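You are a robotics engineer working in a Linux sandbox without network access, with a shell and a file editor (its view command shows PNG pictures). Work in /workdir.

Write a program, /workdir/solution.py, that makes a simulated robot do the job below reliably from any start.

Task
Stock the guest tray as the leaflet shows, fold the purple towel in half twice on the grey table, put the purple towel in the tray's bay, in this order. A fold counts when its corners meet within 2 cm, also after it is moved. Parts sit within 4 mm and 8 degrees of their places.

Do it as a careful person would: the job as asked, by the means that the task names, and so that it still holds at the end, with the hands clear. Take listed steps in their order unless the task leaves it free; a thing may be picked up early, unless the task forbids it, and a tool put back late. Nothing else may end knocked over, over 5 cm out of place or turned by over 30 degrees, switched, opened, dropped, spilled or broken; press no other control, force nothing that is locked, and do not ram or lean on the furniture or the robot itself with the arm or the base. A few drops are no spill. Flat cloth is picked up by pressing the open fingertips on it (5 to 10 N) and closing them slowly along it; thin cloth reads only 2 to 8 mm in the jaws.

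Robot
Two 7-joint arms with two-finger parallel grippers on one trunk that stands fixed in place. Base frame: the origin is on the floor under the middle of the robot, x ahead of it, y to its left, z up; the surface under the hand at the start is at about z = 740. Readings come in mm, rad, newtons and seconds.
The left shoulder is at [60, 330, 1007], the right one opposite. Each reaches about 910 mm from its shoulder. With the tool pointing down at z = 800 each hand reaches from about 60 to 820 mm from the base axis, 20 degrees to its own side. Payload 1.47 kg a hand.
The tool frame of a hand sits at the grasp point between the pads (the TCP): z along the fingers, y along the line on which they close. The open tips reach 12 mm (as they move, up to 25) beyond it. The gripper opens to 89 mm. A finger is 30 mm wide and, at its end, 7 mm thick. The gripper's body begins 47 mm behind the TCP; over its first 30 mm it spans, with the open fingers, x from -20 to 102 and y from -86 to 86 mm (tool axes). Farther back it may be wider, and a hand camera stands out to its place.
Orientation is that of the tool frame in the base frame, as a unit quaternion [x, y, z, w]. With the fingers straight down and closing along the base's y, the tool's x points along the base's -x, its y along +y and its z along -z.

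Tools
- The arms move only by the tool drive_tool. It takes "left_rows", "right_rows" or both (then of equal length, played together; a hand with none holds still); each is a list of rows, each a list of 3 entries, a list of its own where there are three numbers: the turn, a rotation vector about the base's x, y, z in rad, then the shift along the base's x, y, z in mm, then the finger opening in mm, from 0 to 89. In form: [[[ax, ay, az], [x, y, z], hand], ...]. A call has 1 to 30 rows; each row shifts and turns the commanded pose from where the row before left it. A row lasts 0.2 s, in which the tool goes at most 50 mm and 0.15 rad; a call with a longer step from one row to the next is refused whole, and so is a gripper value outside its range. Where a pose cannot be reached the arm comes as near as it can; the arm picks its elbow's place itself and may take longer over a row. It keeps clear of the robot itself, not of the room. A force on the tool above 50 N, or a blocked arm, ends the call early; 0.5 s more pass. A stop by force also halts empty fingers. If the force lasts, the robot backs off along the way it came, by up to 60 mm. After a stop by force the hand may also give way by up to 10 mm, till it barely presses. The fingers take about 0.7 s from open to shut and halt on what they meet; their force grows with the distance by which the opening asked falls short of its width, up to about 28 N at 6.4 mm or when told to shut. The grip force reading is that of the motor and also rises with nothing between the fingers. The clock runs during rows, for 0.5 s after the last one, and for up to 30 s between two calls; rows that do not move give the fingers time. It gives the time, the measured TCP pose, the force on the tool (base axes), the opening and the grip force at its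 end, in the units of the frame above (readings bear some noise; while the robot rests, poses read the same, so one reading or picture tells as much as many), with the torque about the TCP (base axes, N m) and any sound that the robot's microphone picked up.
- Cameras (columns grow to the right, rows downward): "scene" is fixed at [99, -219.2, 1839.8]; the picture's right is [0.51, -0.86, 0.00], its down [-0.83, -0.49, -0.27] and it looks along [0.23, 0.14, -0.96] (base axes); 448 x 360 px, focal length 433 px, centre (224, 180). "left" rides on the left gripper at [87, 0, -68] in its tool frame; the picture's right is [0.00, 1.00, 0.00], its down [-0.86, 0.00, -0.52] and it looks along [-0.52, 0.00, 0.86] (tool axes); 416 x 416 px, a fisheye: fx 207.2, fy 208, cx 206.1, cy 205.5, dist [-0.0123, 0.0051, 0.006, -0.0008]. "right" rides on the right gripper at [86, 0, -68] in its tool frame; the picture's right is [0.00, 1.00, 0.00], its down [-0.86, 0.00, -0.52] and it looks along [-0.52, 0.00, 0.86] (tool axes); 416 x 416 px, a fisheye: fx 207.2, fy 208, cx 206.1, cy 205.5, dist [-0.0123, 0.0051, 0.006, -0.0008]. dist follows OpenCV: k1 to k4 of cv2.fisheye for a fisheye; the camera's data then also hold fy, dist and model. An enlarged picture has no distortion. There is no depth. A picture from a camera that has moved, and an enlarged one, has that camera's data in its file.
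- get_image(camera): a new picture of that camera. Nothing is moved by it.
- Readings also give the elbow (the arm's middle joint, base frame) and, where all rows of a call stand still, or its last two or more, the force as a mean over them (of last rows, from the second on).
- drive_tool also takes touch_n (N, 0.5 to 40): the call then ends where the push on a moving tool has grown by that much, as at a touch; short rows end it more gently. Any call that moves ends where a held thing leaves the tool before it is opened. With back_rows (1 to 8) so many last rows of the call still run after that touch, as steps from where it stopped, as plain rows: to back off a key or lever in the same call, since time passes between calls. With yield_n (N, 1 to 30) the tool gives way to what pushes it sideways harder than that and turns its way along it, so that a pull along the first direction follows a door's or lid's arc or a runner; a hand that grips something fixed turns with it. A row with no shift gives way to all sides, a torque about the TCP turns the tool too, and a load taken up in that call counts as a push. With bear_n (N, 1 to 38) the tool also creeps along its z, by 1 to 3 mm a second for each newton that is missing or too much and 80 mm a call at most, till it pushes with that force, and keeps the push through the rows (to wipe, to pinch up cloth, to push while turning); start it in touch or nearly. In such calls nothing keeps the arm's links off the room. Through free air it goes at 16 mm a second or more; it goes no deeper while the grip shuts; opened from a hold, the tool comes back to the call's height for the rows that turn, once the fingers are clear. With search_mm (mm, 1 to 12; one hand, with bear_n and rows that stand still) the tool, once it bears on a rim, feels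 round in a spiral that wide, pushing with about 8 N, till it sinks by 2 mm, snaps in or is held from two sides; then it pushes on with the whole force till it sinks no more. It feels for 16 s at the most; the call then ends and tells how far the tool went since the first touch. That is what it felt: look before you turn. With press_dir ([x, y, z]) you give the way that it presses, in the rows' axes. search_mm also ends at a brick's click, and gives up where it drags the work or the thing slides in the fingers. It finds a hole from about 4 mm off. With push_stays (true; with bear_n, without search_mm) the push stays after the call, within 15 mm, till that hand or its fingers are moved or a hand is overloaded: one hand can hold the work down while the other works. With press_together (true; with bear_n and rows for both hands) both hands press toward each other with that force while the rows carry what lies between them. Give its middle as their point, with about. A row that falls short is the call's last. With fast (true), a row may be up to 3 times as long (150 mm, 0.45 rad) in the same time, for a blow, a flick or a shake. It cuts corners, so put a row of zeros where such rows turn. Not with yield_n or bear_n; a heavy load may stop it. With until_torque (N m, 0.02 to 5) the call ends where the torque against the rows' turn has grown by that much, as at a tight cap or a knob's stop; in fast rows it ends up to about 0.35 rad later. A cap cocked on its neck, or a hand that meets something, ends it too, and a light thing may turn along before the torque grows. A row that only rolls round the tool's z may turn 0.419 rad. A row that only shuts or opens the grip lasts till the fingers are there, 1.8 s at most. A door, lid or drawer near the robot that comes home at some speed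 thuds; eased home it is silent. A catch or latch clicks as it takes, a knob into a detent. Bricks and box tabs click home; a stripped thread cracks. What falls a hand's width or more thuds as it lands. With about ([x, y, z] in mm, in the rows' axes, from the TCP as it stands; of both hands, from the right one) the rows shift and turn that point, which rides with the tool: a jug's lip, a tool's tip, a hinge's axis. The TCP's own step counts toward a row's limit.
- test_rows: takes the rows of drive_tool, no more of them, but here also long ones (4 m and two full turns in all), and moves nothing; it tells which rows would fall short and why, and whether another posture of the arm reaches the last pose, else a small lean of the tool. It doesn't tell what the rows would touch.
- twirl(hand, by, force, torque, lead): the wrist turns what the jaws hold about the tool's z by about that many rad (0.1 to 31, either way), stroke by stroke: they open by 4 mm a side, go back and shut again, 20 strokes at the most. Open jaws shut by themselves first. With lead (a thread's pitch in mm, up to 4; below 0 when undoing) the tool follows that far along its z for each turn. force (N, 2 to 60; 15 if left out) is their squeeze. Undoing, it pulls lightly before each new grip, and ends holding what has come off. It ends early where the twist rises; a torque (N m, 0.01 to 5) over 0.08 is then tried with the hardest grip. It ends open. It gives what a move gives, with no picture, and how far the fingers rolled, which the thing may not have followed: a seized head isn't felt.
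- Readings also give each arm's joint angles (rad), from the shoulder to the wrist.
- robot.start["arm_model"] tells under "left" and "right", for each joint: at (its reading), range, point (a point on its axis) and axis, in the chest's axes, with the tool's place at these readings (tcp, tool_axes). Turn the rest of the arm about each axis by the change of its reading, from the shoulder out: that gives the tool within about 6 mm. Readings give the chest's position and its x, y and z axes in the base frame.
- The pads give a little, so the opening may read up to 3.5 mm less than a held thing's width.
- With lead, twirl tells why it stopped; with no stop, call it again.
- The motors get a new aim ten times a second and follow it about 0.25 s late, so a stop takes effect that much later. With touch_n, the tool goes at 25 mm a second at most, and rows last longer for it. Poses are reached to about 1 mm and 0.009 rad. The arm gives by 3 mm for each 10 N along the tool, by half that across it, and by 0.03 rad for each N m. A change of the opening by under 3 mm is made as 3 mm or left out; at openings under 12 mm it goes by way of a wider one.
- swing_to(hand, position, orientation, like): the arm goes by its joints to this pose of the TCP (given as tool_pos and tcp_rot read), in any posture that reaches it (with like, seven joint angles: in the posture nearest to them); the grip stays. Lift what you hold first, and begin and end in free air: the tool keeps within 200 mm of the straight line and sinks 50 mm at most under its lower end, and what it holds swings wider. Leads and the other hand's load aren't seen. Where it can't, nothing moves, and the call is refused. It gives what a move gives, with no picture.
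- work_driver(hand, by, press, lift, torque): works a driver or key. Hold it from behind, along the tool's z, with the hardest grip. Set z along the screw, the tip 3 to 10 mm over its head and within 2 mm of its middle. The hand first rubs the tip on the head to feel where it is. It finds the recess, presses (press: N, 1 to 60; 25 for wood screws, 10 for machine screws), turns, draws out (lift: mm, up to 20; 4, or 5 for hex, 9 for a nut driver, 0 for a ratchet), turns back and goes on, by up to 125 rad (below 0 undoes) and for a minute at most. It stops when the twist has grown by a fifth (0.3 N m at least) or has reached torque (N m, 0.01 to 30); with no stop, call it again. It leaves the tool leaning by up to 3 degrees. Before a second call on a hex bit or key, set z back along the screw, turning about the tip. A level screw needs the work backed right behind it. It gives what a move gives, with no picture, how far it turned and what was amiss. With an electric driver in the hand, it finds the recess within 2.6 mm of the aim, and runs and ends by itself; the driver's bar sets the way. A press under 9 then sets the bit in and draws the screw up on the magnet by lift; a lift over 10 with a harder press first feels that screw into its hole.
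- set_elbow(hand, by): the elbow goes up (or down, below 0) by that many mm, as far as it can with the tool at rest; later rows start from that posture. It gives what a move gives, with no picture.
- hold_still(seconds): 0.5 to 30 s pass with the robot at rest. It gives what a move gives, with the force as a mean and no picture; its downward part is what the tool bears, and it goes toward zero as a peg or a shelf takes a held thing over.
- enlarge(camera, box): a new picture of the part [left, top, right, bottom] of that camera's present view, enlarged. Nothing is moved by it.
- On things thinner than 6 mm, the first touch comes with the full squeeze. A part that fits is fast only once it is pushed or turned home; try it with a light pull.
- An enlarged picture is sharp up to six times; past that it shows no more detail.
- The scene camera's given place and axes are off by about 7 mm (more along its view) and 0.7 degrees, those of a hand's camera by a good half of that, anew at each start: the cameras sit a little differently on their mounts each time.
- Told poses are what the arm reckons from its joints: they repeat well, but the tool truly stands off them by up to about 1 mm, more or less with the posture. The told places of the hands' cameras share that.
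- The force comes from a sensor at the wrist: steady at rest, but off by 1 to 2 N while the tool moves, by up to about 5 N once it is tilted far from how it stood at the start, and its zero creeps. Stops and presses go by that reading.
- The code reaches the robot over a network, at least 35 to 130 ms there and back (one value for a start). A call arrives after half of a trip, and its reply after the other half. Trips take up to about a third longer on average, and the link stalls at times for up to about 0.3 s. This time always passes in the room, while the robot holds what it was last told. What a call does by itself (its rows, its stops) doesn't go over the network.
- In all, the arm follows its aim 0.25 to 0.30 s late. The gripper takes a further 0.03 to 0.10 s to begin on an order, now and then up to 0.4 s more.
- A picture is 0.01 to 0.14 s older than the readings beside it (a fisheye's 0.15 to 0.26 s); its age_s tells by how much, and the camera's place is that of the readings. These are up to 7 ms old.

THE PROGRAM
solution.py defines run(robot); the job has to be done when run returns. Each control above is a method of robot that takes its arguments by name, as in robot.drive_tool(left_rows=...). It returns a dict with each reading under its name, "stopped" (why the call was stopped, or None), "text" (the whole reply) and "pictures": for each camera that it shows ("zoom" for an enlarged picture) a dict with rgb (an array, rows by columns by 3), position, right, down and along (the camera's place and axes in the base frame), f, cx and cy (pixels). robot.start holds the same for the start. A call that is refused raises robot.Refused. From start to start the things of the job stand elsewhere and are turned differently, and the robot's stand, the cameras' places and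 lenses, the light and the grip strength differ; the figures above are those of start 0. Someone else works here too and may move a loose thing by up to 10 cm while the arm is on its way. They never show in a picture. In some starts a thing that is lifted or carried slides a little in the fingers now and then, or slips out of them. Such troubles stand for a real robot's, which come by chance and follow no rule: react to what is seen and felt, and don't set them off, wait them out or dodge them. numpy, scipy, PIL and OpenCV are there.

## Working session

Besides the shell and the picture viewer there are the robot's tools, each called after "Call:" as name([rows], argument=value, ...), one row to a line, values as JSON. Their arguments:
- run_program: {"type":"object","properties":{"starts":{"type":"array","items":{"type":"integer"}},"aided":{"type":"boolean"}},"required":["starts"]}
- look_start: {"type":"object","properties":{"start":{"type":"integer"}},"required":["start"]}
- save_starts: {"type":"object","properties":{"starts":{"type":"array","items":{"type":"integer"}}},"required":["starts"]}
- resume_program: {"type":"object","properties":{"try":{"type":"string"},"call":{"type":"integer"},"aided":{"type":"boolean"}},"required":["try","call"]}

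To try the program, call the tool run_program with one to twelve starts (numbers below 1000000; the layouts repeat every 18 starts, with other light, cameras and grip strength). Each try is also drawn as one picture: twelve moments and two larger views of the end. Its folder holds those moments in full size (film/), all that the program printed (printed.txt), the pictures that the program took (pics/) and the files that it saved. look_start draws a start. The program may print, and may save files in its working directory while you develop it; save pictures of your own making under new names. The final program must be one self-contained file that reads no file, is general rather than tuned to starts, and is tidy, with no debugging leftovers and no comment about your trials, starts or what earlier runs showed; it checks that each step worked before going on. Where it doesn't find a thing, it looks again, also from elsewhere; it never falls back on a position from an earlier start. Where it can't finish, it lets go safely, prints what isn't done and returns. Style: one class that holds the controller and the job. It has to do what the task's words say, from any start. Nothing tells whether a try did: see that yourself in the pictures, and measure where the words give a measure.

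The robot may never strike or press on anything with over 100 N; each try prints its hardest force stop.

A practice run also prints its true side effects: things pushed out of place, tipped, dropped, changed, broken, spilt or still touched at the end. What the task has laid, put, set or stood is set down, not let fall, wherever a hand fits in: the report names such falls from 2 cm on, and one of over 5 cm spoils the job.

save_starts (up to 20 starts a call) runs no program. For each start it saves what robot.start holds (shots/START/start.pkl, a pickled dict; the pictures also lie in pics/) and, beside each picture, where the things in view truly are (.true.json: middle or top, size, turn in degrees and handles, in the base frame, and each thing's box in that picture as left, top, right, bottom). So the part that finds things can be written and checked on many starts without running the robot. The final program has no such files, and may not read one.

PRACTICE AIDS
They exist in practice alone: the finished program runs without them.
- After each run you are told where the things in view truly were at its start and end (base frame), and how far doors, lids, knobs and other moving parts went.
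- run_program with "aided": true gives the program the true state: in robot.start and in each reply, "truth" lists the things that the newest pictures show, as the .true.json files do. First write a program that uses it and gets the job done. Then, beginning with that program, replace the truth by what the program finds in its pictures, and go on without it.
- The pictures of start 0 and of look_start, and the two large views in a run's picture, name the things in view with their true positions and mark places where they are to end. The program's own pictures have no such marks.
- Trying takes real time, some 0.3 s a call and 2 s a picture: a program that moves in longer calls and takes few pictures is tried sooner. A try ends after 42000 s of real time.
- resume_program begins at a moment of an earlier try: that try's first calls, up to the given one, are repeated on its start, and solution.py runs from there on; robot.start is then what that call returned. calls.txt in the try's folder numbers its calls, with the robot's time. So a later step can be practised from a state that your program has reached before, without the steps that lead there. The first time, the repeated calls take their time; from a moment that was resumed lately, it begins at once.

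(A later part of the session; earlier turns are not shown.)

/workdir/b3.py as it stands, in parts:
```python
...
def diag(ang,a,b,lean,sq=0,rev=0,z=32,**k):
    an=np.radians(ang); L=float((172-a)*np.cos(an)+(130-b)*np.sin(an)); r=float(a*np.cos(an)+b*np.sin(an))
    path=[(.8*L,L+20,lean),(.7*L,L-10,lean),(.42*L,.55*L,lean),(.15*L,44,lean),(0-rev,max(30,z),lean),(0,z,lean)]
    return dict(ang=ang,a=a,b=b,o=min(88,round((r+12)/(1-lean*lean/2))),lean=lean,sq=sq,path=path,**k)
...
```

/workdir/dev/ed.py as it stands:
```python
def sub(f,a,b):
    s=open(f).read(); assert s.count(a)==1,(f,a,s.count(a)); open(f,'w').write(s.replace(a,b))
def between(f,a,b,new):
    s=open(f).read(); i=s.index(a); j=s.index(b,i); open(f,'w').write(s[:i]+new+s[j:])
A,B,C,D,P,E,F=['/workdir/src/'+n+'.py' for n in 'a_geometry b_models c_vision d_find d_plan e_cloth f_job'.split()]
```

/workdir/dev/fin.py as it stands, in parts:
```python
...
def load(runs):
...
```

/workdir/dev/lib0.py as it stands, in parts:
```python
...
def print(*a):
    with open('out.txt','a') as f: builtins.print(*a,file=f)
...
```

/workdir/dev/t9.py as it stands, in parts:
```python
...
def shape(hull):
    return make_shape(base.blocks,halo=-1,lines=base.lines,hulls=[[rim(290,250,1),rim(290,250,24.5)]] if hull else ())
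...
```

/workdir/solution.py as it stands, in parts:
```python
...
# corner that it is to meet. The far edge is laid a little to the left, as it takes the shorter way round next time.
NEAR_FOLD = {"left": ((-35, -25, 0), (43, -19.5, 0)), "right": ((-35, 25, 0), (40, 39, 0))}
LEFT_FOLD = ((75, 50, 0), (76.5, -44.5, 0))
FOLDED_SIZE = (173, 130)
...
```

```bash
cd /workdir; python3 dev/fin.py 070; python3 dev/mf.py 070; grep -E "TROUBLE|END" runs/070_*/out.txt | cut -c1-200; cat dev/fin.py dev/mf.py
```

```text
070_88   [ 5.  5. -7. 12.] [ 3.  6.  9. 13. 13.  0.] S16 [-1. 13.  5. 18.  2.  3.] S18.7 
070_99   [ 6.  6. -3. 12.] [ 4.  7.  8. 10.  8. -3.] S13 [ 2. 11.  8. 12.  3. -1.] S14.4 
070_109  [ 4.  7. -9. 11.] [ 1.  7. 11. 16. 18.  6.] S19 [-3. 11.  4. 17.  4.  9.] S17.5 
070_110  [ 1.  6. -6. 12.] [ 0.  7.  5. 12.  7.  0.] S13 [ 0.  9.  3. 11. -2. -1.] S13.0 
070_111  [ 5.  7. -5. 14.] [ 2.  7. 10. 16. 11.  4.] S19 [-2. 13.  6. 18.  2.  8.] S19.0 
070_112  [ 8. 10. -8. 16.] [ 6. 11.  4. 13. 13.  6.] S14 [ 1. 12. -5. 12. -5.  6.] S13.0 
070_113  [ 1.  5.  0. 13.] [ 0.  5.  6.  7.  7. -6.] S13 [-7.  8. -4.  8. -7. -9.] S17.3 
070_114  [ 4.  5. -3. 11.] [ 2.  5.  6. 10.  5. -4.] S14 [ -1.   7.   3.   7.  -9. -10.] S20.8 
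070_116  [ 6.  7. -8. 14.] [ 3.  7.  6. 11. 12.  1.] S13 [ 3. 14.  6. 16.  0.  2.] S17.1 
070_119  [ 5.  9. -9. 15.] [ 3.  9.  5. 14.  9.  4.] S15 [-1. 13.  0. 14. -3.  4.] S14.0 
070_304  [ 2.  6. -5. 14.] [ 0.  6.  5. 11. 10.  0.] S12 [-4. 11. -3. 11. -5. -3.] S14.1 
070_307  [ 1.  5. -8. 13.] [ 0.  6.  4. 14.  9.  2.] S15 [ 0. 10.  3. 13. -1.  1.] S13.3 
half [ 4.   6.5 -5.9 13.1] [2.2 1.6 2.7 1.5]
post [ 2.   6.9  6.6 12.2 10.2  0.8] [1.8 1.6 2.3 2.5 3.4 3.7]
final [-1.1 11.   2.2 13.1 -1.8  0.8] [2.6 2.1 4.1 3.5 4.  5.7]
final spread mean 16.0 sd 2.6 max 20.8  post 14.6
070  88 | dish 0.3      true  0.1  0.7  0.0  0deg | rack 1.4      true  0.1  0.7  0.5  0deg | soap 0.3      true -1.2  0.2  0.0  0deg | mug 0.5      true  0.7 -0.9  0.0  0deg | 0.6 1.0 1.2
070  99 | dish 0.6      true -0.3  0.9 -0.0  0deg | rack 1.9      true  2.8  1.2  0.5 -1deg | soap 0.4      true -1.3  1.1 -0.0  0deg | mug 0.4      true -0.3  0.7 -0.0  0deg | 2.2 2.6 2.8
070 109 | dish 1.2      true  1.3 -0.0  0.0  0deg | rack 0.4      true  0.4  0.3  0.5  1deg | soap 0.2      true  0.7  1.2  0.0  0deg | mug 2.0      true  0.2  1.6  0.0  0deg | 3.1 1.2 1.4
070 110 | dish 0.9      true -2.5  0.7  0.0 -1deg | rack 0.7      true -1.5  0.7  0.5 -1deg | soap 0.7      true -1.5 -0.3  0.0  0deg | mug 0.9      true -1.5 -0.6  0.0  0deg | 1.3 1.2 0.8
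070 111 | dish 0.5      true  0.7  0.8  0.0  0deg | rack 0.8      true  1.2 -0.1  0.5 -1deg | soap 1.4      true  2.5  1.8  0.0  0deg | mug 0.5      true  0.0  0.2  0.0  0deg | 1.3 1.0 1.7
070 112 | dish 1.9      true -0.1 -2.4 -0.0  0deg | rack          true -2.3 -0.6  0.5  1deg | soap 0.9      true  0.6  0.6 -0.0 -1deg | mug 1.0      true -0.9  0.4 -0.0  0deg | 1.3 2.6 1.7
070 113 | dish 1.7      true -1.1 -0.8 -0.0 -1deg | rack 1.1      true -0.9  1.2  0.5 -1deg | soap 0.9      true -2.0  0.3 -0.0 -1deg | mug 0.5      true -0.6  0.3 -0.0  0deg | 2.2 2.1 0.8
070 114 | dish 0.9      true -0.7 -0.2 -0.0  0deg | rack 2.6      true -2.6  1.0  0.5  0deg | soap 0.3      true  0.4  0.7 -0.0  0deg | mug 1.1      true -0.6  0.8 -0.0  0deg | 2.7 0.6 1.8
070 116 | dish 0.6      true -0.9  1.1  0.0  0deg | rack 0.8      true -0.3 -0.2  0.5  0deg | soap 0.3      true -2.2  0.5  0.0 -1deg | mug 0.4      true  0.9 -0.1  0.0  0deg | 0.7 0.2 2.1
070 119 | dish 0.1      true -0.4  0.6 -0.0  0deg | rack 0.8      true  0.6  0.6  0.5  0deg | soap 2.3      true  0.5 -1.4 -0.0  0deg | mug 0.3      true  0.3 -0.7 -0.0  0deg | 0.4 1.5 1.8
070 304 | dish 0.1      true  0.1  0.7  0.0  0deg | rack 1.9      true  1.4  1.2  0.5  0deg | soap 0.9      true  0.1  0.7  0.0  0deg | mug 0.3      true -0.2 -0.4  0.0  0deg | 0.9 1.2 2.0
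070 307 | dish 0.6      true  0.4  0.3  0.0  0deg | rack 1.8,1.2  true  0.4  0.3  0.5  0deg | soap 0.2      true  0.4  0.3  0.0  0deg | mug 0.9      true  0.9  0.3  0.0  0deg | 0.5 1.2 2.0
runs/070_start109/out.txt:  !! TROUBLE RuntimeError('the fingers met something at the soap')
runs/070_start109/out.txt:END t600 calls 360 pics 90 cpu 36 left bulges 401 434
runs/070_start110/out.txt:END t521 calls 320 pics 88 cpu 35 left bulges 475 455
runs/070_start111/out.txt:  !! TROUBLE RuntimeError('stopped in row 3 (left hand): the held thing left the tool; the commanded pose is now the measured one')
runs/070_start111/out.txt:  !! TROUBLE RuntimeError('stopped in row 3 (left hand): the held thing left the tool; the commanded pose is now the measured one')
runs/070_start111/out.txt:END t680 calls 455 pics 112 cpu 42 left bulges 479 511
runs/070_start112/out.txt:  !! TROUBLE RuntimeError('the rack is not between the fingers')
runs/070_start112/out.txt:  !! TROUBLE RuntimeError('stopped in row 16 (right hand): the held thing left the tool; the commanded pose is now the measured one')
runs/070_start112/out.txt:END t696 calls 435 pics 103 cpu 40 left bulges 498 477
runs/070_start113/out.txt:END t574 calls 354 pics 89 cpu 33 left bulges 490 487
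runs/070_start114/out.txt:END t556 calls 340 pics 88 cpu 35 left bulges 417 411
runs/070_start116/out.txt:  !! TROUBLE RuntimeError('stopped in row 3 (left hand): the held thing left the tool; the commanded pose is now the measured one')
runs/070_start116/out.txt:END t600 calls 406 pics 97 cpu 40 left bulges 526 486
runs/070_start119/out.txt:  !! TROUBLE RuntimeError('the soap is gone')
runs/070_start119/out.txt:END t648 calls 430 pics 106 cpu 42 left bulges 473 461
runs/070_start304/out.txt:END t559 calls 346 pics 89 cpu 36 left bulges 473 456
runs/070_start307/out.txt:  !! TROUBLE RuntimeError('stopped in row 4 (right hand): the held thing left the tool; the commanded pose is now the measured one')
runs/070_start307/out.txt:END t603 calls 376 pics 96 cpu 38 left bulges 420 435
runs/070_start88/out.txt:  !! TROUBLE RuntimeError('stopped in row 8 (right hand): the held thing left the tool; the commanded pose is now the measured one')
runs/070_start88/out.txt:END t592 calls 361 pics 93 cpu 39 left bulges 488 457
runs/070_start99/out.txt:  !! TROUBLE RuntimeError('stopped (left hand): the held thing left the tool; the commanded pose is now the measured one')
runs/070_start99/out.txt:  !! TROUBLE RuntimeError('stopped in row 4 (right hand): the held thing left the tool; the commanded pose is now the measured one')
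runs/070_start99/out.txt:END t663 calls 420 pics 101 cpu 41 left bulges 479 468
import sys,re,glob,numpy as np
np.set_printoptions(precision=1,suppress=True,linewidth=200)
def load(runs):
    out=[]
    for r in runs:
        for d in sorted(glob.glob('/workdir/runs/%s_start*'%r),key=lambda d:int(d.split('start')[1])):
            L=open(d+'/out.txt').read().split('\n')
            H=[l for l in L if 'HALF' in l]; S=[l for l in L if 'SPREAD' in l and 'BAY' not in l]; B=[l for l in L if 'PEEK free' in l]
            if not(H and S and B): continue
            h=np.array(re.findall(r'-?\d+\.?\d*',H[-1].split('HALF')[1]),float)
            p=np.array(re.findall(r'-?\d+',re.search(r'0,  0, ?\d+ (.*) top',S[0]).group(1)),float).reshape(3,3)[:,:2]
            n=np.array(re.findall(r'-?\d+',B[-1].split('tips')[1]),float); P=n[3:15].reshape(4,3)[:,:2]
            out.append((r+'_'+d.split('start')[1],h[[0,1,3,4]],p,(P-P[0])[1:],L[0]))
    return out
def spread(f):
    P=np.r_[[[0,0]],f]; return np.linalg.norm(P[:,None]-P[None],axis=2).max()
if __name__=='__main__':
    D=load(sys.argv[1:])
    for n,h,p,f,c in D: print('%-8s'%n,h,p.ravel(),'S%.0f'%spread(p),f.ravel(),'S%.1f'%spread(f),c[4:][:70] if len(c)>7 else '')
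    for k,name in((1,'half'),(2,'post'),(3,'final')):
        X=np.array([d[k].ravel() for d in D]); print(name,X.mean(0),X.std(0))
    S=np.array([spread(d[3]) for d in D]); print('final spread mean %.1f sd %.1f max %.1f'%(S.mean(),S.std(),S.max()),' post',np.mean([spread(d[2]) for d in D]).round(1))
import sys,re,glob,pickle,numpy as np
exec(''.join(open(f).read() for f in sorted(glob.glob('/workdir/src/[a-b]_*.py'))))
NAMES={'dish':'white soap dish','rack':'bamboo soap rack','soap':'orange guest soap','mug':'blue tooth mug','green':'green guest bottle','pink':'pink guest bottle','yellow':'yellow guest bottle','tray':'bamboo guest tray'}
for run in sys.argv[1:]:
  for d in sorted(glob.glob('/workdir/runs/%s_start*'%run),key=lambda d:int(d.split('start')[1])):
    f=open(d+'/views.pkl','rb'); T=None
    try:
        while 1: T=pickle.load(f)['truth'] or T
    except EOFError: pass
    L=open(d+'/out.txt').read().split('\n'); seen={}
    for i,l in enumerate(L):
        if l.strip().startswith('misfit'):
            v=[float(x) for x in re.findall(r'[\d.]+',l)]
            if v[0]<15: seen.setdefault(L[i-1].split()[1],[]).append('%.1f'%v[0])
    out='%s %3s'%(run,d.split('start')[1])
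    if T and NAMES['tray'] in T:
        t=T[NAMES['tray']]; P=frame([*t['centre'][:2],740],turn(UP*np.radians(t['yaw'])))
    for n in('dish','rack','soap','mug'):
        out+=' | %s %-8s'%(n,','.join(seen.get(n,[])))
        if T and NAMES[n] in T: e=inward(P,T[NAMES[n]]['centre'])-SEATS[n]; out+=' true %4.1f %4.1f %4.1f %2.0fdeg'%(*e,(T[NAMES[n]]['yaw']-t['yaw']+90)%180-90 if n!='mug' else 0)
    print(out+' | '+' '.join(','.join(seen.get(n,[])) for n in BOTTLES))
```

View /workdir/runs/070_start99/film.png

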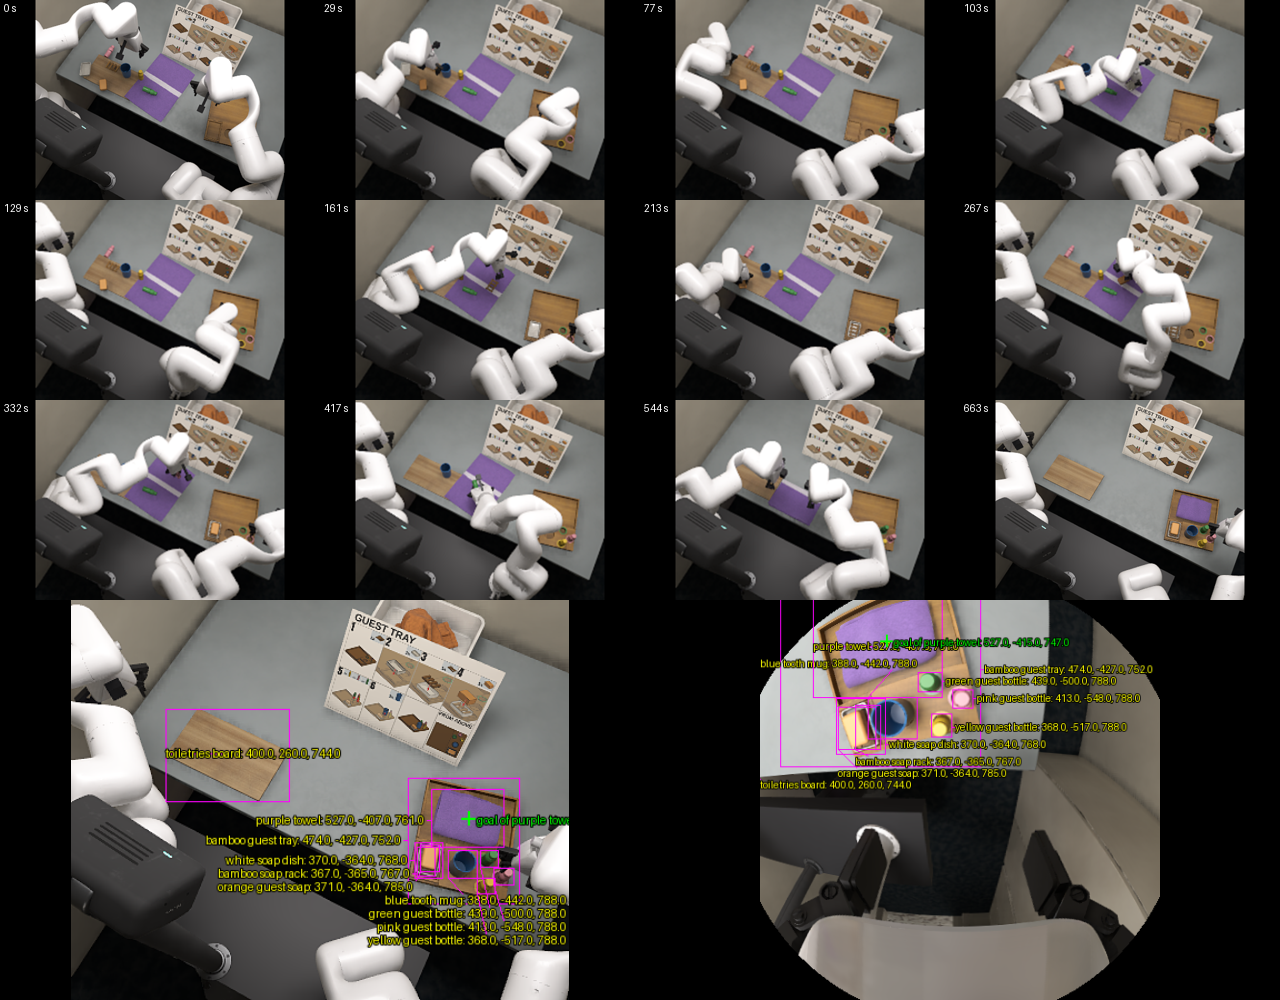

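```bash
cd /workdir; cat > dev/t63.py <<'EOF'
import sys; sys.path.insert(0,'/workdir/dev')
from fin import *
for r in ('066','067','068','070'):
    D=load([r]); 
    if not D: continue
    H=np.array([d[1] for d in D]); P=np.array([d[2] for d in D]); F=np.array([d[3] for d in D])
    print(r,len(D),'half',H.mean(0),'post',P.mean(0).ravel(),'final',F.mean(0).ravel(),'sd',F.std(0).ravel())
    print('     c2-c1 post',(P[:,1]-P[:,2]).mean(0),(P[:,1]-P[:,2]).std(0),'final',(F[:,1]-F[:,2]).mean(0),(F[:,1]-F[:,2]).std(0),'carry',(F-P).mean(0).ravel(),(F-P).std(0).ravel())
D=load(['067','068','070'])
for n,h,p,f,c in D:
    Q=np.r_[[[0,0]],f]; d=lambda i,j:np.linalg.norm(Q[i]-Q[j])
    print('%-8s L%2d'%(n,int(n[4:])%18),h,p.ravel(),f.ravel(),'03 %.0f 12 %.0f 01 %.0f 23 %.0f | 02 %.0f 13 %.0f'%(d(0,1),d(2,3),d(0,3),d(1,2),d(0,2),d(1,3)))
EOF
python3 dev/t63.py; grep -n "towel\|fold\|slide\|HALF\|SPREAD\|PEEK" runs/070_start114/out.txt | cut -c1-260 | tail -30
```

```text
066 11 half [ 4.4  7.3 -7.2 13.5] post [ 0.2 11.5  3.8 21.2  8.4 11.2] final [-1.5 23.5 -0.1 25.1 -1.2 15.9] sd [ 4.  35.1  5.9 34.8  7.  33.2]
     c2-c1 post [-4.5 10. ] [4.7 3.6] final [1.1 9.2] [4.1 5.3] carry [-1.6 12.  -3.9  3.9 -9.5  4.7] [ 6.  32.6  9.2 27.4 10.1 27. ]
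067 11 half [ 5.   8.  -8.5 15.3] post [ 2.8  7.8  6.5 14.5 12.8  4.9] final [-0.4  9.4  0.3 12.   1.5  6.5] sd [3.2 7.5 4.5 9.2 3.  4.6]
     c2-c1 post [-6.3  9.5] [3.2 2.9] final [-1.2  5.5] [3.2 5.9] carry [ -3.2   1.5  -6.3  -2.5 -11.4   1.6] [2.9 7.6 3.6 8.9 2.5 3.4]
068 10 half [ 4.1  5.7 -5.3 13.3] post [ 1.9  5.6  5.  10.7  8.1 -0.5] final [-2.2 10.3 -2.3 12.9 -5.5 -0.1] sd [2.6 2.1 4.  2.4 3.2 5. ]
     c2-c1 post [-3.1 11.2] [4.3 2.7] final [ 3.2 13. ] [3.6 3.4] carry [ -4.1   4.7  -7.3   2.2 -13.6   0.4] [2.7 1.  3.1 1.4 3.9 1.9]
070 12 half [ 4.   6.5 -5.9 13.1] post [ 2.   6.9  6.6 12.2 10.2  0.8] final [-1.1 11.   2.2 13.1 -1.8  0.8] sd [2.6 2.1 4.1 3.5 4.  5.7]
     c2-c1 post [-3.6 11.4] [2.9 1.8] final [ 3.9 12.3] [3.  3.2] carry [ -3.1   4.1  -4.4   0.8 -11.9  -0.1] [2.1 1.8 3.3 2.3 3.3 2.8]
067_72   L 0 [  5.  10. -12.  19.] [ 3.  9.  2. 15. 12.  9.] [ 1. 12. -3. 15.  2. 10.] 03 12 12 7 01 10 23 5 | 02 15 13 2
067_73   L 1 [  5.  10. -12.  18.] [ 2.  9.  6. 16. 17. 11.] [-5. 10. -3. 13.  4. 12.] 03 11 12 7 01 13 23 4 | 02 13 13 9
067_74   L 2 [  5.   8. -10.  16.] [ 2.  7.  8. 12. 16.  4.] [ 0. 12.  4. 15.  3.  7.] 03 12 12 8 01 8 23 5 | 02 16 13 6
067_75   L 3 [ 6.  7. -4. 12.] [ 4.  7.  7. 14.  8.  1.] [ 0. 13.  3. 15. -2.  4.] 03 13 12 12 01 4 23 4 | 02 15 13 9
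067_76   L 4 [ 7.  8. -9. 14.] [ 6.  9.  9. 14. 17.  4.] [ 1. 13.  0. 15.  2.  8.] 03 13 12 7 01 8 23 2 | 02 15 13 5
067_77   L 5 [ 5.  6. -8. 12.] [ 3.  6. 10. 15. 14.  2.] [ 1. 12.  4. 16.  4.  6.] 03 12 12 10 01 7 23 5 | 02 16 13 7
067_79   L 7 [ 6. 10. -7. 21.] [ 4. 10.  2. 12. 12.  7.] [ 2. 12. -6. 14. -3. 10.] 03 12 12 5 01 10 23 8 | 02 15 13 5
067_80   L 8 [  3.   8. -10.  13.] [ 1.  7.  8. 13. 14.  2.] [-2. 13.  4. 16.  3.  9.] 03 13 12 7 01 9 23 7 | 02 16 13 6
067_81   L 9 [ 6.  7. -6. 13.] [ 4.  8.  7. 13.  9.  1.] [ -2. -14.  -8. -17.  -4.  -6.] 03 14 12 12 01 7 23 7 | 02 19 13 8
067_82   L10 [ 5.  7. -8. 16.] [ 2.  8.  8. 18. 13.  8.] [ 6. 10.  7. 16.  6.  7.] 03 12 12 9 01 9 23 6 | 02 17 13 3
067_83   L11 [ 2.  7. -8. 14.] [ 0.  6.  5. 17.  9.  5.] [-6. 10.  1. 14.  1.  5.] 03 12 12 9 01 5 23 8 | 02 14 13 9
068_84   L12 [ 3.  6. -5. 15.] [1. 7. 1. 9. 4. 1.] [ -3.  11.  -7.  13. -13.  -2.] 03 11 12 16 01 13 23 4 | 02 15 13 16
068_85   L13 [ 5.  9. -7. 13.] [ 3.  7.  6. 13. 11.  2.] [ 0. 13.  2. 17. -6.  3.] 03 13 12 16 01 7 23 4 | 02 17 13 12
068_86   L14 [ 5.  4. -5. 13.] [ 2.  5.  9. 13. 14.  0.] [-4. 11. -1. 14. -2.  1.] 03 12 12 13 01 2 23 4 | 02 14 13 10
068_87   L15 [ 5.  4. -1. 10.] [ 3.  4.  9. 11.  4. -2.] [ 3. 10.  5. 14. -2. -2.] 03 10 12 17 01 3 23 4 | 02 15 13 13
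068_90   L 0 [ 2.  6. -7. 12.] [ 0.  6.  1. 12.  4.  0.] [ 1. 10. -1. 12. -5. -1.] 03 10 12 14 01 5 23 3 | 02 12 13 13
068_93   L 3 [ 6.  7. -5. 14.] [ 4.  7.  7. 12.  9.  1.] [-2. 10. -3. 12. -6.  0.] 03 10 12 12 01 6 23 2 | 02 12 13 11
068_94   L 4 [ 7.  6. -2. 15.] [ 5.  6. 10.  9. 11. -2.] [-3. 10. -1. 12. -3.  0.] 03 10 12 12 01 3 23 3 | 02 12 13 10
068_96   L 6 [  4.   9. -12.  19.] [ 2.  9.  1. 13. 14.  8.] [ -4.  14. -10.  16.  -5.  12.] 03 15 12 6 01 13 23 6 | 02 19 13 2
068_100  L10 [ 1.  3. -5. 11.] [-1.  3.  3.  9.  6. -5.] [-5.  8. -3. 11. -4. -3.] 03 9 12 14 01 5 23 4 | 02 11 13 11
068_251  L17 [ 3.  3. -4. 11.] [ 0.  2.  3.  6.  4. -8.] [-5.  6. -4.  8. -9. -9.] 03 8 12 18 01 13 23 2 | 02 9 13 16
070_88   L16 [ 5.  5. -7. 12.] [ 3.  6.  9. 13. 13.  0.] [-1. 13.  5. 18.  2.  3.] 03 13 12 15 01 4 23 8 | 02 19 13 10
070_99   L 9 [ 6.  6. -3. 12.] [ 4.  7.  8. 10.  8. -3.] [ 2. 11.  8. 12.  3. -1.] 03 11 12 14 01 3 23 6 | 02 14 13 12
070_109  L 1 [ 4.  7. -9. 11.] [ 1.  7. 11. 16. 18.  6.] [-3. 11.  4. 17.  4.  9.] 03 11 12 8 01 10 23 9 | 02 17 13 7
070_110  L 2 [ 1.  6. -6. 12.] [ 0.  7.  5. 12.  7.  0.] [ 0.  9.  3. 11. -2. -1.] 03 9 12 13 01 2 23 4 | 02 11 13 10
070_111  L 3 [ 5.  7. -5. 14.] [ 2.  7. 10. 16. 11.  4.] [-2. 13.  6. 18.  2.  8.] 03 13 12 11 01 8 23 9 | 02 19 13 6
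070_112  L 4 [ 8. 10. -8. 16.] [ 6. 11.  4. 13. 13.  6.] [ 1. 12. -5. 12. -5.  6.] 03 12 12 6 01 8 23 6 | 02 13 13 8
070_113  L 5 [ 1.  5.  0. 13.] [ 0.  5.  6.  7.  7. -6.] [-7.  8. -4.  8. -7. -9.] 03 11 12 17 01 11 23 3 | 02 9 13 17
070_114  L 6 [ 4.  5. -3. 11.] [ 2.  5.  6. 10.  5. -4.] [ -1.   7.   3.   7.  -9. -10.] 03 7 12 21 01 13 23 4 | 02 8 13 19
070_116  L 8 [ 6.  7. -8. 14.] [ 3.  7.  6. 11. 12.  1.] [ 3. 14.  6. 16.  0.  2.] 03 14 12 15 01 2 23 4 | 02 17 13 12
070_119  L11 [ 5.  9. -9. 15.] [ 3.  9.  5. 14.  9.  4.] [-1. 13.  0. 14. -3.  4.] 03 13 12 10 01 5 23 1 | 02 14 13 9
070_304  L16 [ 2.  6. -5. 14.] [ 0.  6.  5. 11. 10.  0.] [-4. 11. -3. 11. -5. -3.] 03 12 12 14 01 6 23 1 | 02 11 13 14
070_307  L 1 [ 1.  5. -8. 13.] [ 0.  6.  4. 14.  9.  2.] [ 0. 10.  3. 13. -1.  1.] 03 10 12 13 01 1 23 4 | 02 13 13 9
23:    pic12 towel [ 466.7 -153.8  740. ] yaw -4 r0.96 size [349.4 247.5] err [[2, -5], [2, -1], [5, 1], [-1, -1]]
212:fold_towel  [t351 c231 cpu30]
213: look_at_towel  [t351 c231 cpu30]
215:    pic61 towel [ 465.9 -156.7  740. ] yaw -3 r0.97 size [346.9 246.2] err [[2, -1], [2, 0], [6, 2], [-3, -1]]
216: fold_near  [t363 c237 cpu30]
219: look_at_towel  [t377 c243 cpu30]
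221:    pic63 towel [ 456.5 -158.9  740. ] yaw -2 r0.96 size [347.9 246.5] err [[1, -3], [1, 0], [6, 2], [-3, -1]]
222: fold_near  [t386 c249 cpu30]
225: look_at_towel  [t400 c255 cpu30]
227:    pic65 towel [ 455.4 -159.   740. ] yaw -2 r0.96 size [349.4 246.9] err [[1, -3], [0, 0], [5, 2], [-3, -1]]
228: fold_near  [t409 c261 cpu31]
235: look_at_towel  [t434 c273 cpu31]
237:    pic69 towel [ 372.8 -155.9  740. ] yaw -4 r0.96 size [142.6 251.1] c0 err [3.7 3.4] HALF left [ 4.  5. 11.] right [-3. 11.  8.] top 16
238: fold_left  [t441 c279 cpu31]
245: look_at_towel  [t466 c290 cpu31]
247:    pic72 towel [374.7 -94.2 740. ] yaw -4 r0.90 size [173.6 132.4] c0 err [3.4 6.7]   0,  0, 3   2,  5, 8   6, 10,16   5, -4,27 top 34 SPREAD 15 at [290. -29.] -4deg
248:stow_towel  [t475 c296 cpu31]
249: carry_towel  [t475 c296 cpu31]
252:  look_at_towel  [t489 c302 cpu32]
254:    pic74 towel [391.8 -97.5 740. ] yaw -4 r0.90 size [174.5 132.2] c0 err [3.2 5.3]   0,  0, 3   2,  5, 8   7,  9,16   5, -5,27 top 32 SPREAD 15 at [307. -32.] -3deg
256:    PEEK before  w88.7 tips    8-106 170 |  -89  60   3 | -86  65   8 | -82  69  16 | -84  54  27 | mid [-4.  5. 12.] top 32
262:    PEEK pinched w13.9 tips  -31  29  10 |  -42  25  11 | -39  31  15 | -36  37  24 | -42  25  60 | mid [ 2.  3. 13.] top 60
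264:    PEEK hang    w12.5 F -1.1 tips   68 -36 232 |   62 -38 233 |  64 -32 237 |  61 -33 253 |  56 -47 282 | mid [ 70. -41. 181.] top 282 S17
267:    PEEK down    w12.5 F -0.5 tips  -32  28  30 |  -37  28  30 | -36  33  35 | -39  32  51 | -43  19  80 | mid [ 2. -1. 20.] top 80 S15
269:    PEEK free    w54.8 F -1.0 tips  -49  39 117 |  -72  58   3 | -73  65   7 | -69  65  13 | -81  48  26 | mid [-1.  2. 15.] top 34 S21
277:    pic87 towel [ 446.9 -418.4  740. ] yaw 5 r0.88 size [175.7 127.7] c0 err [-177.    99.9]   0,  0,10  -1,  7,14   2,  6,20  -8,-10,33 top 41 SPREAD 21 at [ 531. -468.] 182deg BAY mid [-52.   1.  22.] c0 [ 4. 72. 10.] turn 178
```

```bash
cd /workdir; cat > dev/t64.py <<'EOF'
import sys; sys.path.insert(0,'/workdir/dev')
from fin import *
np.set_printoptions(precision=2)
END={'067':(77.5,-43.5),'068':(75.5,-45),'070':(76.5,-44.5)}
D=load(['067','068','070'])
H=np.array([d[1] for d in D]); P=np.array([d[2].ravel() for d in D]); F=np.array([d[3].ravel() for d in D]); F[F[:,1]<0]*=-1
E=np.array([END[d[0][:3]] for d in D])
P0=P.copy(); P0[:,4:]-=E-END['070']; P0[:,2:4]-=E-END['070']
def reg(X,Y,names):
    X1=np.c_[X-X.mean(0),np.ones(len(X))]; B=np.linalg.solve(X1.T@X1+np.diag([8.]*X.shape[1]+[0]),X1.T@Y); R=Y-X1@B
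    for n,b,s,s0 in zip(names,B.T,R.std(0),Y.std(0)): print('  ',n,b,'sd %.1f of %.1f'%(s,s0))
    return B,R,X.mean(0)
N=['c3x','c3y','c2x','c2y','c1x','c1y']
print('post on half'); B1,R1,m1=reg(H,P0,N)
print('final on post'); B2,R2,m2=reg(P,F,N)
Hm={r:H[[d[0][:3]==r for d in D]].mean(0) for r in END}
Hc=H-np.array([Hm[d[0][:3]] for d in D]); rng=np.random.default_rng(0); n=20000
def draw(R): return rng.multivariate_normal(np.zeros(R.shape[1]),np.cov(R.T)*1.25,n)
a,b,c=draw(Hc),draw(R1),draw(R2); h0=(Hm['068']+Hm['070'])/2
def pairs(f):
    Q=np.concatenate([np.zeros((n,1,2)),f.reshape(n,3,2)],1); d=np.linalg.norm(Q[:,:,None]-Q[:,None],axis=3)
    return d.max((1,2)),np.max([d[:,0,1],d[:,2,3],d[:,0,3],d[:,1,2]],0)
res=[]
from itertools import product
for ny,nx,ex,ey in product((-1,0,.5,1,1.5,2),(-2,-1,0,1),(-2,-1,0,1,2),(-3,-2,-1,0,1,2,3)):
    h=h0+a+[0,ny,nx,ny]; p=np.c_[h-m1,np.ones(n)]@B1+b+[0,0,ex,ey,ex,ey]; f=np.c_[p-m2,np.ones(n)]@B2+c
    pa,pf=pairs(p); fa,ff=pairs(f); hs=np.hypot(h[:,2],h[:,3])
    v=np.array([(hs>20).mean(),(pa>20).mean(),(pf>20).mean(),(fa>20).mean(),(ff>20).mean()])*100
    res.append((v@[.15,.15,.3,.5,.5],(ny,nx,ex,ey),v))
for r in sorted(res,key=lambda r:r[0])[:12]+[r for r in res if r[1]==(0,0,0,0)]: print('%.2f'%r[0],r[1],r[2])
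EOF
python3 dev/t64.py
```

```text
post on half
   c3x [ 0.79  0.2   0.1  -0.03  2.24] sd 0.5 of 1.8
   c3y [ 0.17  0.62 -0.04  0.11  6.82] sd 0.7 of 1.9
   c2x [ 0.79 -0.2  -0.   -0.58  6.06] sd 1.9 of 2.8
   c2y [ 0.14  0.27 -0.47 -0.27 12.33] sd 1.8 of 2.4
   c1x [ 0.75 -0.24 -0.78  0.04 10.39] sd 2.5 of 3.6
   c1y [ 0.15  0.56 -0.63  0.38  1.61] sd 1.8 of 4.0
final on post
   c3x [ 0.68  0.32  0.11  0.38 -0.31 -0.02 -1.06] sd 2.3 of 2.9
   c3y [ 0.27  0.39 -0.05  0.21  0.13 -0.11 11.09] sd 1.4 of 2.0
   c2x [-0.2   0.54  1.03  1.01 -0.35 -0.53  0.67] sd 2.7 of 4.5
   c2y [ 0.22 -0.15  0.13  0.42  0.11  0.13 13.7 ] sd 1.9 of 2.8
   c1x [-0.19  0.07  0.55  0.77  0.3  -0.06 -1.58] sd 2.6 of 4.5
   c1y [ 0.29  0.03 -0.09  0.32  0.45  0.7   2.79] sd 2.1 of 5.8
6.41 (1.5, -1, -2, 1) [11.72  2.16  1.07  5.36  2.65]
6.44 (1, -2, -2, 0) [12.11  2.    1.27  5.13  2.75]
6.51 (1.5, -2, -2, 0) [15.21  1.93  1.32  4.7   2.39]
6.54 (1, -1, -2, 1) [9.28 2.28 1.04 5.89 3.1 ]
6.58 (2, -1, -2, 1) [14.89  2.11  1.18  5.02  2.33]
6.59 (1.5, -1, -1, 0) [11.72  1.86  1.26  5.36  2.99]
6.60 (1.5, 0, -2, 2) [9.28 2.69 0.92 6.13 2.93]
6.60 (2, 0, -2, 2) [11.96  2.54  0.97  5.7   2.57]
6.61 (2, 0, -1, 1) [11.96  1.94  1.07  5.56  2.84]
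6.62 (0.5, -2, -2, 0) [9.63 2.08 1.19 5.73 3.28]
6.63 (2, 0, -2, 1) [11.96  1.32  0.71  5.79  3.06]
6.64 (2, -1, -1, 0) [14.89  1.78  1.31  4.9   2.59]
9.41 (0, 0, 0, 0) [4.29 2.51 1.29 9.46 6.55]
```

```bash
cd /workdir; cat > /tmp/e.py <<'EOF'
exec(open('/workdir/dev/ed.py').read())
sub(E,"(76.5, -44.5, 0)","(75.5, -44, 0)")
sub(E,"(43, -19.5, 0)","(43, -19, 0)")
sub(E,"(40, 39, 0)","(39.5, 39.5, 0)")
EOF
python3 /tmp/e.py; python3 -c "import mk; mk.mk()"; python3 -m py_compile solution.py; awk 'length>120' src/*.py; grep -B12 -A6 "TROUBLE RuntimeError('the fingers met\|TROUBLE RuntimeError('the rack is not between" runs/070_start109/out.txt runs/070_start112/out.txt | cut -c1-200 | cut -d/ -f3-
```

```text
1935 solution.py
[]
out.txt-     touch False [ 0.3 -0.1 -0.3] [ 1.5 -1.1  1.2] F [0.3, 0.1, -0.3]
out.txt-    grip 52 -> 52.0 0N [ 587.2 -580.2  804.4] F [0.5, 0.0, -0.2]
out.txt-    grip 89 -> 88.8 0N [ 583.2 -581.5  864.1] F [0.5, 0.3, -0.4]
out.txt-    pic25 tray [ 472.8 -525.6  740. ] yaw 17 r0.77 err [-0.2  0.4] tilt 0/0 yaw 0.2
out.txt-    pic25 rack [ 581.3 -581.7  766.8] yaw 18 r0.75 err [-0.7  0.3 -0.2] tilt 1/0 yaw -0.5
out.txt-    misfit [0.4 0.3 0.9] True
out.txt-stock soap [t160 c100 cpu19]
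out.txt-   plan soap right direct cost 1.8 w62/16 lean/swivel [ 0.   0.5  0.  -0.8]
out.txt- pick  [t160 c101 cpu20]
out.txt-    pic26 soap [375.8 218.3 762. ] yaw -3 r0.74 err [ 0.8 -0.7  0. ] tilt 0/0 yaw -0.3
out.txt-      stop: stopped in row 11 (right hand): the force on the tool changed by as mu
out.txt-     touch True [ 0.5  1.2 11.2] [-0.2 -8.5 -4.9] F [-0.1, -0.2, 1.0]
out.txt:  !! TROUBLE RuntimeError('the fingers met something at the soap')
out.txt- let_go right [t171 c105 cpu20]
out.txt- search soap right [t172 c106 cpu20]
out.txt-  swing left [t179 c108 cpu20]
out.txt-  swing left [t183 c112 cpu20]
out.txt-  swing left [t187 c116 cpu20]
out.txt-    pic29 soap [432.3 210.4 762.1] yaw 176 r0.51 err [0.3 0.4 0.1] tilt 4/0 yaw 0.4
--
out.txt-    grip 64 -> 64.4 0N [ 360.3 -445.9  789.3] F [-0.4, -0.2, 0.2]
out.txt-    grip 89 -> 88.8 0N [ 360.1 -445.8  849.3] F [-0.3, -0.2, 0.3]
out.txt-    pic20 tray [ 454.1 -363.6  740. ] yaw -94 r0.75 err [0.1 0.4] tilt 0/0 yaw -0.1
out.txt-    pic20 dish [ 360.4 -444.8  768.7] yaw -94 r0.79 err [0.4 0.2 0.7] tilt 1/0 yaw -0.3
out.txt-    misfit [1.9 0.7 1.1] True
out.txt-stock rack [t134 c86 cpu18]
out.txt-   plan rack left [375.    0.  748.5] cost 4.5 w44/16 lean/swivel [ 0.2 -0.5  0.  -0.5]
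out.txt- pick  [t139 c88 cpu19]
out.txt-  swing left [t140 c89 cpu19]
out.txt-    pic21 rack [441.3 401.1 753.2] yaw 159 r0.74 err [ 0.3 -0.9  0.2] tilt 13/13 yaw 0.2
out.txt-     touch False [ 1.1 -0.5  1.3] [ 2.2 -0.2 -5.6] F [0.9, -0.5, 2.8]
out.txt-    grip 34 -> 34.7 1N [447.6 402.2 777. ] F [-0.5, 2.5, 8.8]
out.txt:  !! TROUBLE RuntimeError('the rack is not between the fingers')
out.txt- let_go left [t148 c95 cpu19]
out.txt- search rack left [t150 c96 cpu19]
out.txt-  swing left [t151 c97 cpu19]
out.txt-  swing left [t155 c101 cpu19]
out.txt-  swing left [t160 c105 cpu19]
out.txt-    pic24 rack [495.  416.7 744.5] yaw 167 r0.58 err [-0.  -0.3  0.5] tilt 0/0 yaw 0.1
```

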